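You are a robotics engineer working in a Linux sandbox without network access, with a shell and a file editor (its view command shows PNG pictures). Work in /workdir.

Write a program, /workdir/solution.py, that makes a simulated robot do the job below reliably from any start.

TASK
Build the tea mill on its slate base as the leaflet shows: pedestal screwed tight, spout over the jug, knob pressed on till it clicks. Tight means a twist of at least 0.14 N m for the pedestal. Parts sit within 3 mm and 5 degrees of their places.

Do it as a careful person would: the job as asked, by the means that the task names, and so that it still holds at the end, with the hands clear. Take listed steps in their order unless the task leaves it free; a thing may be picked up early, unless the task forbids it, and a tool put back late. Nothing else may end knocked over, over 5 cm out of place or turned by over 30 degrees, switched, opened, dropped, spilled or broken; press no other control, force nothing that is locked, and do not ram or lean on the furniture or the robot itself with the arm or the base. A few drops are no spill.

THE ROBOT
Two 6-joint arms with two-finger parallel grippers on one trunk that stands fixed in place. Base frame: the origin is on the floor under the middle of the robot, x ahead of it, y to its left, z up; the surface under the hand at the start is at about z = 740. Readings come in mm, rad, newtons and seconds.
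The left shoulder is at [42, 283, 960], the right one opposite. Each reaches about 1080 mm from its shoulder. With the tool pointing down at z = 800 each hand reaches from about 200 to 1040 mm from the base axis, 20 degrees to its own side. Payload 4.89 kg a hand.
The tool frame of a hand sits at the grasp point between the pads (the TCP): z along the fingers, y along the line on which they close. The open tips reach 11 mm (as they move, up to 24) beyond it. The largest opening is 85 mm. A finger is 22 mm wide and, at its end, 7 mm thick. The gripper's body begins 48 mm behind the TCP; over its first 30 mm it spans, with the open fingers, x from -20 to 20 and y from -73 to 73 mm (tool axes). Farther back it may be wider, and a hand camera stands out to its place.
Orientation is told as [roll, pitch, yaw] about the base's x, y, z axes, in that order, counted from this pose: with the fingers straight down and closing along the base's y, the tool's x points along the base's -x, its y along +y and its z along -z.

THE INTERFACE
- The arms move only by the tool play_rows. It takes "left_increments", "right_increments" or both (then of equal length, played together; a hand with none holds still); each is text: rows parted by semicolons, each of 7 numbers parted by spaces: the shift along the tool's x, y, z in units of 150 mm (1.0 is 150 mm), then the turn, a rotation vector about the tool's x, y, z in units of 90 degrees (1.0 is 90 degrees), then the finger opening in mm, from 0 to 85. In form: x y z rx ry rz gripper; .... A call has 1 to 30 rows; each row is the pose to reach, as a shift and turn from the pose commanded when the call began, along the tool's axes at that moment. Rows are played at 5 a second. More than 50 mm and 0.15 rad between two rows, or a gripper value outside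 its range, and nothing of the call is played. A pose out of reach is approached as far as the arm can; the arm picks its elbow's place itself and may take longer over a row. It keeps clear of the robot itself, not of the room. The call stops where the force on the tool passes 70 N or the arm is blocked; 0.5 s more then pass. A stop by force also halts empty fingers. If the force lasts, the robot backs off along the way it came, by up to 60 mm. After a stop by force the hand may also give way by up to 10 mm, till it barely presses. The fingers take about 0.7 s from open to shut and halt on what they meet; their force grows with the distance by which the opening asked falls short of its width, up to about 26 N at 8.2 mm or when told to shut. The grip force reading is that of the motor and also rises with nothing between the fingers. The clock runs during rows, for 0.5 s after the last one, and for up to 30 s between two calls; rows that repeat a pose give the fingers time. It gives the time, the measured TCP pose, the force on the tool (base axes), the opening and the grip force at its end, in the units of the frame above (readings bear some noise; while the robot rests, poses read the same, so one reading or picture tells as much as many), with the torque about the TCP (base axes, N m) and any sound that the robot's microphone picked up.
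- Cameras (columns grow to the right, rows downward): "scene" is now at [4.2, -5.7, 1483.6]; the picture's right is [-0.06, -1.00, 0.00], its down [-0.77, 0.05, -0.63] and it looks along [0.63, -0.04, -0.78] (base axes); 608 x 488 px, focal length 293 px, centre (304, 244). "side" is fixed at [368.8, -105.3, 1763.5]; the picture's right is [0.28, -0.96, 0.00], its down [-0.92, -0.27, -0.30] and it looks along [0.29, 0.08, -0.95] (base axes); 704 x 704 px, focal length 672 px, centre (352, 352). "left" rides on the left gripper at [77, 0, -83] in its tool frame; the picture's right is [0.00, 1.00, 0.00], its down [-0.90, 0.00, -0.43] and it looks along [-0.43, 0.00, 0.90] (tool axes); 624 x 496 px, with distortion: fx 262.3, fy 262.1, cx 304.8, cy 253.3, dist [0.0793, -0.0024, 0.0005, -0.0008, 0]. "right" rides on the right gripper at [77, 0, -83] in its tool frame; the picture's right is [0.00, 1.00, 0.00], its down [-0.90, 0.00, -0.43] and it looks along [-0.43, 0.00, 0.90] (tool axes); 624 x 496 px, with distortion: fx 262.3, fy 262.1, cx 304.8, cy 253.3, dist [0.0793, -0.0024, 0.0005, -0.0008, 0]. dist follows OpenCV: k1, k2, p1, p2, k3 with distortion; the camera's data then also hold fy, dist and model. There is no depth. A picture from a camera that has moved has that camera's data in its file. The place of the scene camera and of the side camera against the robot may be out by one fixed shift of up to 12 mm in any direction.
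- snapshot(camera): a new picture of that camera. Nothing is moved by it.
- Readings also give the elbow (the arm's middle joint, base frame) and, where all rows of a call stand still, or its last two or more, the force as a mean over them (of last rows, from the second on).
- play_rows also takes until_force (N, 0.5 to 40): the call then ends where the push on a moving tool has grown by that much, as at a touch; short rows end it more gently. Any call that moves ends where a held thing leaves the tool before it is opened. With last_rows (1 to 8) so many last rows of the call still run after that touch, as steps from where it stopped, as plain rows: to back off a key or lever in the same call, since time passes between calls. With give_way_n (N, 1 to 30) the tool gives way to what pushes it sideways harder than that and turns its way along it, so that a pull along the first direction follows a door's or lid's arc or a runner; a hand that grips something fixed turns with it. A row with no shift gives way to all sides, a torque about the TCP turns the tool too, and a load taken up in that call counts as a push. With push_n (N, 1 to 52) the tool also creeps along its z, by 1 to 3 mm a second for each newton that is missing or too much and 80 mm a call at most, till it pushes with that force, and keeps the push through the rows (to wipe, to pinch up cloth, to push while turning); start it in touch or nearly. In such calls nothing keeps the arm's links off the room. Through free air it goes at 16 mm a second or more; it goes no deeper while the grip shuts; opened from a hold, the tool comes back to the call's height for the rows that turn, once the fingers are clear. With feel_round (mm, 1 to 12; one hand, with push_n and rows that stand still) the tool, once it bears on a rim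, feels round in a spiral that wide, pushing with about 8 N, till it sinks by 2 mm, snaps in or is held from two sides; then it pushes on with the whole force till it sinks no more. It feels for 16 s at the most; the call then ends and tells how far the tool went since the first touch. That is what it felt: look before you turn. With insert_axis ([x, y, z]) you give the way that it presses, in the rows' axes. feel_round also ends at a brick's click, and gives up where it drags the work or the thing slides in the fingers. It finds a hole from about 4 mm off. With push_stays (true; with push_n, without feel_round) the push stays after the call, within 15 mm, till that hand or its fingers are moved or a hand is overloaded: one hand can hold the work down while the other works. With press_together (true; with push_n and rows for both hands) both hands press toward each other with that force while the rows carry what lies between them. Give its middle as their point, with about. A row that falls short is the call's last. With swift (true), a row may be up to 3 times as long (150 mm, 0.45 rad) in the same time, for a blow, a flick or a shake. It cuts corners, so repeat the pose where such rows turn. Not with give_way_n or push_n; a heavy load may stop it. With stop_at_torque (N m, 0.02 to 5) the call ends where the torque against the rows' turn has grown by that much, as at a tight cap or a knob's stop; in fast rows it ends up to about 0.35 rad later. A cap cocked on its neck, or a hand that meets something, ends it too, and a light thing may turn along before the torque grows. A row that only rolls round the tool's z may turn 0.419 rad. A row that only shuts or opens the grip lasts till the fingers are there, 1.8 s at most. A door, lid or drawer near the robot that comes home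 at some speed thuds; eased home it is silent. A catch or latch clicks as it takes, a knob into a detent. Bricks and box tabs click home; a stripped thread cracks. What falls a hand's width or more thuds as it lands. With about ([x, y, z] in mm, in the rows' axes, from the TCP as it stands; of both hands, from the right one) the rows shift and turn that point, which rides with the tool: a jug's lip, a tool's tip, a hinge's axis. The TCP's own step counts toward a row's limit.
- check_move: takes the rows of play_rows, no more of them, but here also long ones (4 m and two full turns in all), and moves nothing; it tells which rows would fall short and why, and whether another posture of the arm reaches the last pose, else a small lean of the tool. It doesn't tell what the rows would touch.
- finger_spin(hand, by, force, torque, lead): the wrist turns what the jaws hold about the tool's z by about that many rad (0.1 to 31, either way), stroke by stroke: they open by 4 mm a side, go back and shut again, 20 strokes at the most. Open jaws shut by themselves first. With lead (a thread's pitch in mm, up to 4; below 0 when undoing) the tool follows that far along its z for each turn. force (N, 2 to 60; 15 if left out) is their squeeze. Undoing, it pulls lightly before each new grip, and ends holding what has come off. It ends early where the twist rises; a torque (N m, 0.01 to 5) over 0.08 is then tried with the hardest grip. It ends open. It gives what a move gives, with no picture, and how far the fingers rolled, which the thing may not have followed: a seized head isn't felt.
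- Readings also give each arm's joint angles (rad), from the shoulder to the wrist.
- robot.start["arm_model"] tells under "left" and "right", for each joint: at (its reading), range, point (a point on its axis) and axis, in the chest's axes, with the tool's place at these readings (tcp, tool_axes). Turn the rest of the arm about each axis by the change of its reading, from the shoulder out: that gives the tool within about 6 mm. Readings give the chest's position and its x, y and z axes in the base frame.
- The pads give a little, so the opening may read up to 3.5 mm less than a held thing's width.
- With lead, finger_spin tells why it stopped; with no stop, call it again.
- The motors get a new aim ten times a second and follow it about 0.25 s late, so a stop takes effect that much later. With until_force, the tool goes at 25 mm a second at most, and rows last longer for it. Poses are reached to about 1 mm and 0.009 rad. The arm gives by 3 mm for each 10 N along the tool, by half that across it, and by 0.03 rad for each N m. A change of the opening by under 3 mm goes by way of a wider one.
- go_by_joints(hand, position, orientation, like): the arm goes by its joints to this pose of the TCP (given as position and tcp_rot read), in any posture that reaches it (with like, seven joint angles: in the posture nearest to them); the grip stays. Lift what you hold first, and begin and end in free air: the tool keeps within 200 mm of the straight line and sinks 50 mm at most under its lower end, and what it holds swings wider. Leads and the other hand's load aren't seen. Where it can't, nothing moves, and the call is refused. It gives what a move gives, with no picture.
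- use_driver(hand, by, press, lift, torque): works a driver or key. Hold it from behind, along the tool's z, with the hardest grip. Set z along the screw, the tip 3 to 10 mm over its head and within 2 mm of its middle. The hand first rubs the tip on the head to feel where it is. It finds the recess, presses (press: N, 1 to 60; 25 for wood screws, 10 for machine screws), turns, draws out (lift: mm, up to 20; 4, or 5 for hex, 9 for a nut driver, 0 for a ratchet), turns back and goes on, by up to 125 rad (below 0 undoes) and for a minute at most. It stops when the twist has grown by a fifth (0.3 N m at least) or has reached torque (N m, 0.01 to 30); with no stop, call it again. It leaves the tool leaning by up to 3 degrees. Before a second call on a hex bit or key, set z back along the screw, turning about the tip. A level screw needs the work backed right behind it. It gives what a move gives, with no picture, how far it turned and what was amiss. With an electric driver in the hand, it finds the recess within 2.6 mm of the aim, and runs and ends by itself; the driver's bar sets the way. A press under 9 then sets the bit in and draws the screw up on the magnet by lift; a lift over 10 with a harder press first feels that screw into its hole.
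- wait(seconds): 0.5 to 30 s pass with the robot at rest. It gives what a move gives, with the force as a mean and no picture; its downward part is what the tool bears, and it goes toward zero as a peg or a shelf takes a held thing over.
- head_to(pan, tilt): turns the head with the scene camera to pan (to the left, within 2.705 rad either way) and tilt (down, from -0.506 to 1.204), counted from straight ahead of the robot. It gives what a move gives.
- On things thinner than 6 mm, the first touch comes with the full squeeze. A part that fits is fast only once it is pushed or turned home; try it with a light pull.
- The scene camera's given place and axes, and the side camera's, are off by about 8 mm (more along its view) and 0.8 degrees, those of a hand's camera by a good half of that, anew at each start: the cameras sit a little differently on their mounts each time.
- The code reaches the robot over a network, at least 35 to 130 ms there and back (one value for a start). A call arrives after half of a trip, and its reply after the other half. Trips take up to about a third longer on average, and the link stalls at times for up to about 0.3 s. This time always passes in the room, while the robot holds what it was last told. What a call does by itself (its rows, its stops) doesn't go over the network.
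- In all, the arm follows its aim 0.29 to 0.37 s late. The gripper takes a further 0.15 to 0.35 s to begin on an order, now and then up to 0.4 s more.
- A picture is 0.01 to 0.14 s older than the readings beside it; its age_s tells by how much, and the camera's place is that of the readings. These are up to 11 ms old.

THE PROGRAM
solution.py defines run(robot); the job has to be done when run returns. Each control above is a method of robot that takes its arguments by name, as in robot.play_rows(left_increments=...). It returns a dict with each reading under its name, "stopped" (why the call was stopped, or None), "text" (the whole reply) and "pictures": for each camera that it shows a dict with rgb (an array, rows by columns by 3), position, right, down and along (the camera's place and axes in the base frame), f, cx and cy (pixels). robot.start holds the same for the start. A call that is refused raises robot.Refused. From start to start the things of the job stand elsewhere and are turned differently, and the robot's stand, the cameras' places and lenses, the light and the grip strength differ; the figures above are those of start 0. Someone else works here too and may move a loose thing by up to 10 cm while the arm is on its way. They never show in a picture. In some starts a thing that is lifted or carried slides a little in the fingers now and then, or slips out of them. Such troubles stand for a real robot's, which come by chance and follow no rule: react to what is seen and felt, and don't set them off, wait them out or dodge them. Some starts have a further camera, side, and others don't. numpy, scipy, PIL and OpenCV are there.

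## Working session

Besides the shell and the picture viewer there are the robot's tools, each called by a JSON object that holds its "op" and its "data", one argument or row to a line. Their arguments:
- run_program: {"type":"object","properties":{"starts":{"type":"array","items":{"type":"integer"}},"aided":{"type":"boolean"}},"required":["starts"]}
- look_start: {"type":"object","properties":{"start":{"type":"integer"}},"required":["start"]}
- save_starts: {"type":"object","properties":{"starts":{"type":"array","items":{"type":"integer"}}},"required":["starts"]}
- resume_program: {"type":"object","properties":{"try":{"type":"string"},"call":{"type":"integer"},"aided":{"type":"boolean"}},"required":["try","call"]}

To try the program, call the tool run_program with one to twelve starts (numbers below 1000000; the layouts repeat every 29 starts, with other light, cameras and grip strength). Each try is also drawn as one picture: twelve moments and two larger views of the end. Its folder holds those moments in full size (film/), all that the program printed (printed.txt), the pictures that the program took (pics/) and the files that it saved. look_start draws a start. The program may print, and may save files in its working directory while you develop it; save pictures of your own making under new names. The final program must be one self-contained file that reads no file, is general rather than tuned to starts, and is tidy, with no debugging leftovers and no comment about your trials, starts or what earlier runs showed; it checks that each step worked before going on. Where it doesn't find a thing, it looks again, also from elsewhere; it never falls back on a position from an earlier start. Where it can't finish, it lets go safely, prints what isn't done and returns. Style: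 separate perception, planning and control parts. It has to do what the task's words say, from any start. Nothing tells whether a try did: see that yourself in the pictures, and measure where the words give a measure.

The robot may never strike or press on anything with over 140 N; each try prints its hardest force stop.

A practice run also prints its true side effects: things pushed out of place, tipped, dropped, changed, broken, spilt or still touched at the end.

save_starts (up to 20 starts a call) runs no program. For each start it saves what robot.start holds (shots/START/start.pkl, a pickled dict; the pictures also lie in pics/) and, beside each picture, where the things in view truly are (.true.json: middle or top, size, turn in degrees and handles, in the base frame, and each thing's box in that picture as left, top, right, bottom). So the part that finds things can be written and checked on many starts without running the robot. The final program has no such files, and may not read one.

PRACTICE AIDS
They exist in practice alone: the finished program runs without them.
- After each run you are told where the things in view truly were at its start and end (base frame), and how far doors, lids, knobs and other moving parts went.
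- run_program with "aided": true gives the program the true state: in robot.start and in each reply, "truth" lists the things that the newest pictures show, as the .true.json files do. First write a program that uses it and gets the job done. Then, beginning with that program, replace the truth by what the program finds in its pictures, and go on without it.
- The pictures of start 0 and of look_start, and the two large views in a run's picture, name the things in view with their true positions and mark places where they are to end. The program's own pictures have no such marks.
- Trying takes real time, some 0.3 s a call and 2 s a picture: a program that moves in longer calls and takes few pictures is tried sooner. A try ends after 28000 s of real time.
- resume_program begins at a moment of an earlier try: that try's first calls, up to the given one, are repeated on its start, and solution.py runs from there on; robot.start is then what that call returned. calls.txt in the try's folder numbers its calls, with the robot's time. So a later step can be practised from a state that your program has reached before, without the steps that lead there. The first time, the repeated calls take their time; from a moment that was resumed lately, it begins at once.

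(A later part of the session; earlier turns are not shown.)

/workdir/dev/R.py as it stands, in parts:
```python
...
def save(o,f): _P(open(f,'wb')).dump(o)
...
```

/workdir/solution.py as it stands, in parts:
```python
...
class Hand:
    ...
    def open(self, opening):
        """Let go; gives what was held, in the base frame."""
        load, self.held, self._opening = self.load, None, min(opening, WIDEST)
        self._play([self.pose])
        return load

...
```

{"op": "run_program", "data": {
  "starts": [24369,25385,26401,27417,28433,29449]
}}

```text
start 24369: the program ran to its end; ended at 985 s after 390 calls; force stops 0; side effects: none; picture: runs/024_start24369/film.png
truly, at the start (base frame, mm): slate base middle [484.0, 76.0, 756.0], turned -33.0 degrees; spout dish middle [437.0, -128.0, 755.0], turned 6.0 degrees; blue seal ring middle [850.0, 298.0, 744.0], turned 61.0 degrees; valve core middle [666.0, 127.0, 753.0], turned 68.0 degrees; brewing pot middle [424.0, 369.0, 769.0], turned -32.0 degrees; steel strainer middle [534.0, 502.0, 755.0], turned -17.0 degrees; brewing pot lid middle [646.0, 266.0, 759.0], turned 75.0 degrees; serving jug middle [630.0, -118.0, 776.0], turned 139.0 degrees; sipping cup middle [726.0, -11.0, 758.0], turned 42.0 degrees; sipping cup middle [645.0, -234.0, 766.0], turned -79.0 degrees; pedestal middle [729.0, 316.0, 780.0], turned 150.0 degrees; wooden knob middle [643.0, -321.0, 750.0], turned 26.0 degrees; mill parts board middle [630.0, 320.0, 750.0], turned -90.0 degrees; mill ware board middle [630.0, -180.0, 744.0], turned -90.0 degrees; tea mill leaflet middle [891.0, -18.0, 873.0], turned -89.0 degrees
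truly, at the end (base frame, mm): slate base middle [484.0, 76.0, 756.0], turned -33.0 degrees; spout dish middle [436.0, 121.0, 832.0], turned -33.0 degrees; blue seal ring middle [427.0, 127.0, 833.0], turned 30.0 degrees; valve core middle [427.0, 127.0, 849.0], turned 53.0 degrees; brewing pot middle [426.0, 128.0, 866.0], turned -62.0 degrees; steel strainer middle [426.0, 128.0, 889.0], turned -62.0 degrees; brewing pot lid middle [427.0, 127.0, 909.0], turned 60.0 degrees; serving jug middle [492.0, 85.0, 784.0], turned 154.0 degrees; sipping cup middle [577.0, 60.0, 774.0], turned 118.0 degrees; sipping cup middle [538.0, -3.0, 774.0], turned -34.0 degrees; pedestal middle [427.0, 127.0, 792.0], turned 127.0 degrees; wooden knob middle [427.0, 127.0, 922.0], turned 71.0 degrees
spout dish: it isn't where it was
The tea mill is built.

start 25385: the program ran to its end; ended at 1056 s after 384 calls; force stops 0; side effects: none; picture: runs/024_start25385/film.png
truly, at the start (base frame, mm): slate base middle [635.0, -80.0, 756.0], turned -90.0 degrees; spout dish middle [608.0, -482.0, 755.0], turned -72.0 degrees; blue seal ring middle [418.0, 140.0, 744.0], turned -5.0 degrees; valve core middle [742.0, 50.0, 753.0], turned -173.0 degrees; brewing pot middle [908.0, 179.0, 769.0], turned 78.0 degrees; steel strainer middle [686.0, 156.0, 763.0], turned 167.0 degrees; brewing pot lid middle [523.0, 338.0, 751.0], turned 147.0 degrees; serving jug middle [793.0, -116.0, 768.0], turned 14.0 degrees; sipping cup middle [732.0, -250.0, 766.0], turned -178.0 degrees; sipping cup middle [830.0, -462.0, 758.0], turned -42.0 degrees; pedestal middle [591.0, 90.0, 780.0], turned -92.0 degrees; wooden knob middle [471.0, -291.0, 750.0], turned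 -85.0 degrees; mill ware board middle [680.0, -330.0, 744.0], turned -90.0 degrees; mill parts board middle [680.0, 170.0, 750.0], turned -90.0 degrees; tea mill leaflet middle [966.0, -143.0, 873.0], turned -89.0 degrees
truly, at the end (base frame, mm): slate base middle [634.0, -79.0, 756.0], turned -90.0 degrees; spout dish middle [646.0, -16.0, 832.0], turned -90.0 degrees; blue seal ring middle [646.0, -5.0, 833.0], turned 144.0 degrees; valve core middle [646.0, -6.0, 849.0], turned -174.0 degrees; brewing pot middle [646.0, -6.0, 866.0], turned 62.0 degrees; steel strainer middle [647.0, -5.0, 889.0], turned 152.0 degrees; brewing pot lid middle [648.0, -5.0, 909.0], turned 116.0 degrees; serving jug middle [647.0, -83.0, 784.0], turned 14.0 degrees; sipping cup middle [671.0, -167.0, 774.0], turned -163.0 degrees; sipping cup middle [598.0, -167.0, 774.0], turned -13.0 degrees; pedestal middle [646.0, -4.0, 792.0], turned -85.0 degrees; wooden knob middle [648.0, -5.0, 922.0], turned -55.0 degrees
seal ring: it slipped out of the fingers
The tea mill is built.

start 26401: the program ran to its end; ended at 1062 s after 422 calls; force stops 0; side effects: none; picture: runs/024_start26401/film.png
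truly, at the start (base frame, mm): slate base middle [406.0, -1.0, 756.0], turned 10.0 degrees; spout dish middle [485.0, -199.0, 763.0], turned -91.0 degrees; blue seal ring middle [549.0, 312.0, 752.0], turned 171.0 degrees; valve core middle [582.0, 75.0, 753.0], turned -32.0 degrees; brewing pot middle [381.0, 241.0, 769.0], turned 96.0 degrees; steel strainer middle [453.0, 432.0, 755.0], turned 108.0 degrees; brewing pot lid middle [687.0, 343.0, 759.0], turned -132.0 degrees; serving jug middle [570.0, -378.0, 766.0], turned -174.0 degrees; sipping cup middle [574.0, -191.0, 766.0], turned -72.0 degrees; sipping cup middle [684.0, -302.0, 766.0], turned -137.0 degrees; pedestal middle [581.0, 411.0, 772.0], turned -64.0 degrees; wooden knob middle [379.0, -180.0, 750.0], turned -100.0 degrees; mill parts board middle [580.0, 270.0, 750.0], turned -90.0 degrees; mill ware board middle [583.0, -220.0, 744.0], turned -86.0 degrees; tea mill leaflet middle [868.0, -13.0, 873.0], turned -89.0 degrees
truly, at the end (base frame, mm): slate base middle [406.0, -1.0, 756.0], turned 10.0 degrees; spout dish middle [341.0, 0.0, 832.0], turned 10.0 degrees; blue seal ring middle [331.0, -2.0, 833.0], turned 127.0 degrees; valve core middle [330.0, -3.0, 849.0], turned -48.0 degrees; brewing pot middle [331.0, -3.0, 866.0], turned 67.0 degrees; steel strainer middle [331.0, -3.0, 889.0], turned 48.0 degrees; brewing pot lid middle [331.0, -2.0, 909.0], turned -176.0 degrees; serving jug middle [406.0, 12.0, 784.0], turned 82.0 degrees; sipping cup middle [487.0, 51.0, 774.0], turned -43.0 degrees; sipping cup middle [499.0, -22.0, 774.0], turned -106.0 degrees; pedestal middle [330.0, -2.0, 792.0], turned -118.0 degrees; wooden knob middle [331.0, -2.0, 922.0], turned -69.0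 degrees
The tea mill is built.

start 27417: the program ran to its end; ended at 924 s after 369 calls; force stops 0; side effects: none; picture: runs/024_start27417/film.png
truly, at the start (base frame, mm): slate base middle [535.0, 20.0, 756.0], turned -90.0 degrees; spout dish middle [493.0, -217.0, 763.0], turned -93.0 degrees; blue seal ring middle [428.0, 391.0, 744.0], turned -7.0 degrees; valve core middle [415.0, 258.0, 753.0], turned -66.0 degrees; brewing pot middle [673.0, 107.0, 769.0], turned 11.0 degrees; steel strainer middle [664.0, 205.0, 763.0], turned 8.0 degrees; brewing pot lid middle [577.0, 433.0, 751.0], turned -11.0 degrees; serving jug middle [546.0, -341.0, 772.0], turned -97.0 degrees; sipping cup middle [684.0, -61.0, 758.0], turned 3.0 degrees; sipping cup middle [604.0, -256.0, 766.0], turned 19.0 degrees; pedestal middle [360.0, 18.0, 772.0], turned -79.0 degrees; wooden knob middle [732.0, -232.0, 750.0], turned 150.0 degrees; mill ware board middle [580.0, -230.0, 744.0], turned -90.0 degrees; mill parts board middle [580.0, 270.0, 750.0], turned -90.0 degrees; tea mill leaflet middle [849.0, 24.0, 873.0], turned -85.0 degrees
truly, at the end (base frame, mm): slate base middle [535.0, 20.0, 756.0], turned -90.0 degrees; spout dish middle [547.0, 84.0, 832.0], turned -90.0 degrees; blue seal ring middle [547.0, 95.0, 833.0], turned -37.0 degrees; valve core middle [548.0, 95.0, 849.0], turned -82.0 degrees; brewing pot middle [547.0, 95.0, 866.0], turned 11.0 degrees; steel strainer middle [547.0, 95.0, 889.0], turned -4.0 degrees; brewing pot lid middle [546.0, 95.0, 909.0], turned -41.0 degrees; serving jug middle [547.0, 18.0, 784.0], turned -51.0 degrees; sipping cup middle [572.0, -68.0, 774.0], turned 32.0 degrees; sipping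 cup middle [499.0, -68.0, 774.0], turned 79.0 degrees; pedestal middle [547.0, 95.0, 792.0], turned -73.0 degrees; wooden knob middle [546.0, 95.0, 922.0], turned 180.0 degrees
The tea mill is built.

start 28433: the program ran to its end; ended at 1004 s after 406 calls; force stops 0; side effects: none; picture: runs/024_start28433/film.png
truly, at the start (base frame, mm): slate base middle [510.0, -12.0, 756.0], turned -167.0 degrees; spout dish middle [440.0, -301.0, 761.0], turned -80.0 degrees; blue seal ring middle [418.0, 162.0, 744.0], turned 167.0 degrees; valve core middle [472.0, 310.0, 753.0], turned 81.0 degrees; brewing pot middle [611.0, 169.0, 777.0], turned -8.0 degrees; steel strainer middle [560.0, 318.0, 763.0], turned 114.0 degrees; brewing pot lid middle [762.0, 314.0, 758.0], turned -133.0 degrees; serving jug middle [715.0, -112.0, 768.0], turned 110.0 degrees; sipping cup middle [652.0, -239.0, 766.0], turned -1.0 degrees; sipping cup middle [721.0, -365.0, 762.0], turned 106.0 degrees; pedestal middle [706.0, 109.0, 772.0], turned -177.0 degrees; wooden knob middle [513.0, -198.0, 758.0], turned 11.0 degrees; mill ware board middle [574.0, -308.0, 744.0], turned -105.0 degrees; mill parts board middle [632.0, 237.0, 750.0], turned -93.0 degrees; tea mill leaflet middle [888.0, -93.0, 873.0], turned -89.0 degrees
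truly, at the end (base frame, mm): slate base middle [509.0, -12.0, 756.0], turned -167.0 degrees; spout dish middle [575.0, -9.0, 832.0], turned -168.0 degrees; blue seal ring middle [586.0, -7.0, 833.0], turned 152.0 degrees; valve core middle [586.0, -7.0, 849.0], turned 52.0 degrees; brewing pot middle [585.0, -7.0, 866.0], turned -22.0 degrees; steel strainer middle [584.0, -7.0, 889.0], turned 83.0 degrees; brewing pot lid middle [585.0, -7.0, 909.0], turned -165.0 degrees; serving jug middle [508.0, -25.0, 784.0], turned 124.0 degrees; sipping cup middle [432.0, -67.0, 774.0], turned 59.0 degrees; sipping cup middle [416.0, 4.0, 774.0], turned -174.0 degrees; pedestal middle [585.0, -7.0, 792.0], turned 176.0 degrees; wooden knob middle [585.0, -7.0, 922.0], turned 27.0 degrees
The tea mill is built.

start 29449: the program ran to its end; ended at 1250 s after 435 calls; force stops 0; side effects: none; picture: runs/024_start29449/film.png
truly, at the start (base frame, mm): slate base middle [512.0, 61.0, 756.0], turned -2.0 degrees; spout dish middle [506.0, -189.0, 764.0], turned -20.0 degrees; blue seal ring middle [737.0, 277.0, 752.0], turned -91.0 degrees; valve core middle [602.0, 322.0, 761.0], turned -32.0 degrees; brewing pot middle [532.0, 235.0, 777.0], turned 81.0 degrees; steel strainer middle [702.0, 410.0, 763.0], turned 112.0 degrees; brewing pot lid middle [388.0, 301.0, 751.0], turned 23.0 degrees; serving jug middle [657.0, -227.0, 776.0], turned -97.0 degrees; sipping cup middle [629.0, -45.0, 761.0], turned 1.0 degrees; sipping cup middle [743.0, -310.0, 761.0], turned -148.0 degrees; pedestal middle [703.0, 17.0, 772.0], turned -81.0 degrees; wooden knob middle [680.0, 93.0, 750.0], turned -160.0 degrees; mill ware board middle [627.0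, -172.0, 744.0], turned -92.0 degrees; mill parts board middle [630.0, 320.0, 750.0], turned -90.0 degrees; tea mill leaflet middle [888.0, 39.0, 873.0], turned -95.0 degrees
truly, at the end (base frame, mm): slate base middle [512.0, 61.0, 756.0], turned -2.0 degrees; spout dish middle [448.0, 76.0, 832.0], turned -2.0 degrees; blue seal ring middle [438.0, 77.0, 833.0], turned -120.0 degrees; valve core middle [437.0, 77.0, 849.0], turned -62.0 degrees; brewing pot middle [437.0, 77.0, 866.0], turned 51.0 degrees; steel strainer middle [436.0, 77.0, 889.0], turned 67.0 degrees; brewing pot lid middle [436.0, 77.0, 909.0], turned -7.0 degrees; serving jug middle [516.0, 74.0, 784.0], turned -66.0 degrees; sipping cup middle [599.0, 22.0, 774.0], turned 67.0 degrees; sipping cup middle [600.0, 95.0, 774.0], turned -144.0 degrees; pedestal middle [437.0, 76.0, 792.0], turned -74.0 degrees; wooden knob middle [436.0, 77.0, 922.0], turned -175.0 degrees
cup 2: it isn't where it was
cup 1: it isn't where it was
The tea mill is built.
```

```bash
cd /workdir && python3 dev/measure.py <<'E'
17257: 598 92 -179; 661 82 832 -179; 672 81 833; 672 81 849; 671 82 866; 671 82 889; 672 82 909; 595 80 784; 509 126 774; 511 54 774; 673 82 792; 672 82 922
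18273: 535 -80 -90; 547 -16 832 -90; 547 -6 833; 548 -5 849; 547 -4 866; 548 -4 889; 548 -4 909; 547 -83 784; 573 -167 774; 498 -167 774; 547 -5 792; 548 -4 922
19289: 601 -24 1; 537 -13 832 0; 525 -13 833; 526 -13 849; 526 -14 866; 526 -13 889; 525 -13 909; 604 -12 784; 688 -60 774; 688 14 774; 526 -13 792; 525 -13 922
20305: 585 70 -90; 597 134 832 -90; 598 145 833; 597 146 849; 597 146 866; 596 145 889; 596 145 909; 597 66 784; 622 -18 774; 549 -17 774; 597 145 792; 596 145 922
21321: 535 70 -90; 547 134 832 -91; 548 145 833; 548 146 849; 547 144 866; 548 145 889; 548 145 909; 547 68 784; 498 -16 774; 571 -18 774; 547 145 792; 548 145 922
22337: 506 96 -168; 571 98 832 -167; 582 101 833; 581 100 849; 581 101 866; 581 101 889; 582 100 909; 505 84 784; 427 41 774; 413 114 774; 582 100 792; 582 100 922
23353: 585 -30 -90; 597 34 832 -90; 598 45 833; 598 44 849; 597 46 866; 596 45 889; 596 45 909; 597 -33 784; 549 -117 774; 622 -118 774; 597 45 792; 596 45 922
24369: 484 76 -33; 436 121 832 -33; 427 127 833; 427 127 849; 426 128 866; 426 128 889; 427 127 909; 492 85 784; 577 60 774; 538 -3 774; 427 127 792; 427 127 922
25385: 634 -79 -90; 646 -16 832 -90; 646 -5 833; 646 -6 849; 646 -6 866; 647 -5 889; 648 -5 909; 647 -83 784; 671 -167 774; 598 -167 774; 646 -4 792; 648 -5 922
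26401: 406 -1 10; 341 0 832 10; 331 -2 833; 330 -3 849; 331 -3 866; 331 -3 889; 331 -2 909; 406 12 784; 487 51 774; 499 -22 774; 330 -2 792; 331 -2 922
27417: 535 20 -90; 547 84 832 -90; 547 95 833; 548 95 849; 547 95 866; 547 95 889; 546 95 909; 547 18 784; 572 -68 774; 499 -68 774; 547 95 792; 546 95 922
28433: 509 -12 -167; 575 -9 832 -168; 586 -7 833; 586 -7 849; 585 -7 866; 584 -7 889; 585 -7 909; 508 -25 784; 432 -67 774; 416 4 774; 585 -7 792; 585 -7 922
29449: 512 61 -2; 448 76 832 -2; 438 77 833; 437 77 849; 437 77 866; 436 77 889; 436 77 909; 516 74 784; 599 22 774; 600 95 774; 437 76 792; 436 77 922
E
python3 - <<'E'
from PIL import Image, ImageDraw
import glob
ds = sorted(glob.glob('/workdir/runs/02[34]_*'))
W = Image.new('RGB', (480*5, 400*3))
for i,d in enumerate(ds):
    im = Image.open(sorted(glob.glob(d+'/film/*.png'))[-1]).convert('RGB'); w,h = im.size
    c = im.crop((w//2-130, h//2-130, w//2+110, h//2+70)).resize((480,400), Image.LANCZOS)
    ImageDraw.Draw(c).text((4,4), d.split('_')[-1], fill='yellow')
    W.paste(c, (480*(i%5), 400*(i//5)))
W.save('/workdir/tmp/ends_023.png')
E
echo "tries with a slip: $(grep -l slipped runs/02[1-4]_*/printed.txt | wc -l)"; echo "tries with a part not where last seen: $(grep -l "isn't where" runs/02[1-4]_*/printed.txt | wc -l)"; echo "built: $(grep -l 'is built' runs/02[1-4]_*/printed.txt | wc -l)"; cat runs/02[1-4]_*/printed.txt | sed 's/^[^:]*: //' | sort | uniq -c; md5sum solution.py runs/02[1-4]_*/solution.py | cut -c1-32 | sort | uniq -c
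```

```text
17257 worst pot 2.3 mm; spout off 0.0 deg
18273 worst strainer 1.4 mm; spout off 0.0 deg
19289 worst cupR 1.7 mm; spout off -1.0 deg
20305 worst cupR 1.4 mm; spout off 0.0 deg
21321 worst cupR 2.0 mm; spout off -1.0 deg
22337 worst pot 1.4 mm; spout off 1.0 deg
23353 worst core 1.4 mm; spout off 0.0 deg
24369 worst pot 2.0 mm; spout off 0.0 deg
25385 worst lid 2.2 mm; spout off 0.0 deg
26401 worst pot 1.2 mm; spout off 0.0 deg
27417 worst jug 1.0 mm; spout off 0.0 deg
28433 worst ring 1.2 mm; spout off -1.0 deg
29449 worst strainer 2.0 mm; spout off 0.0 deg
tries with a slip: 3
tries with a part not where last seen: 13
built: 29
     29 The tea mill is built.
     14 it isn't where it was
      3 it slipped out of the fingers
     30 df8622aadfc1809eef343788e7e42b4d
```

View /workdir/tmp/ends_023.png

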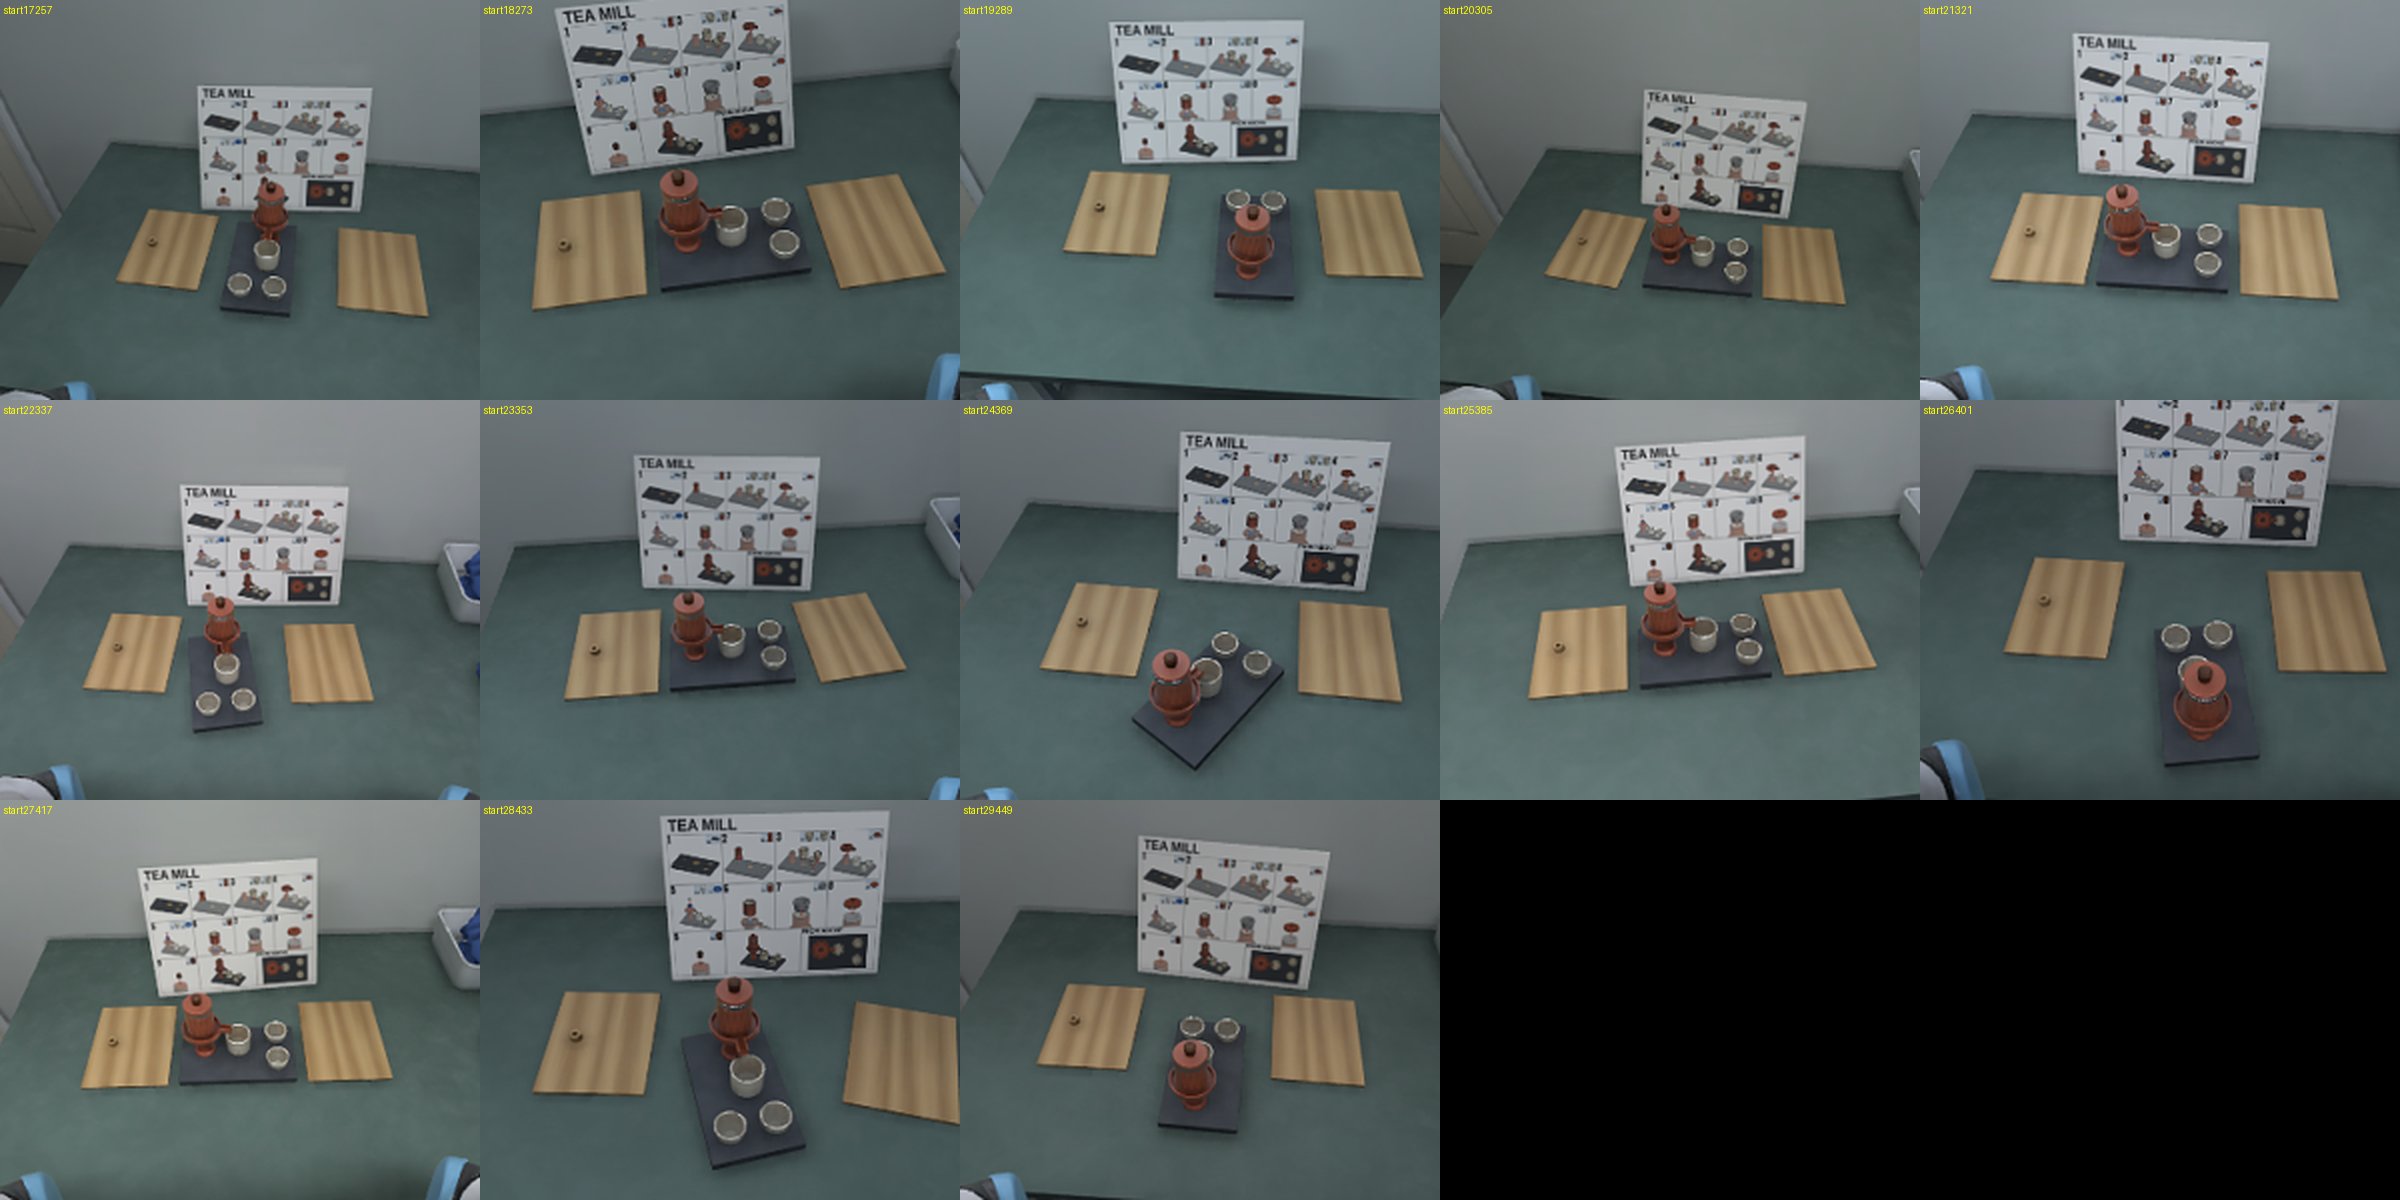

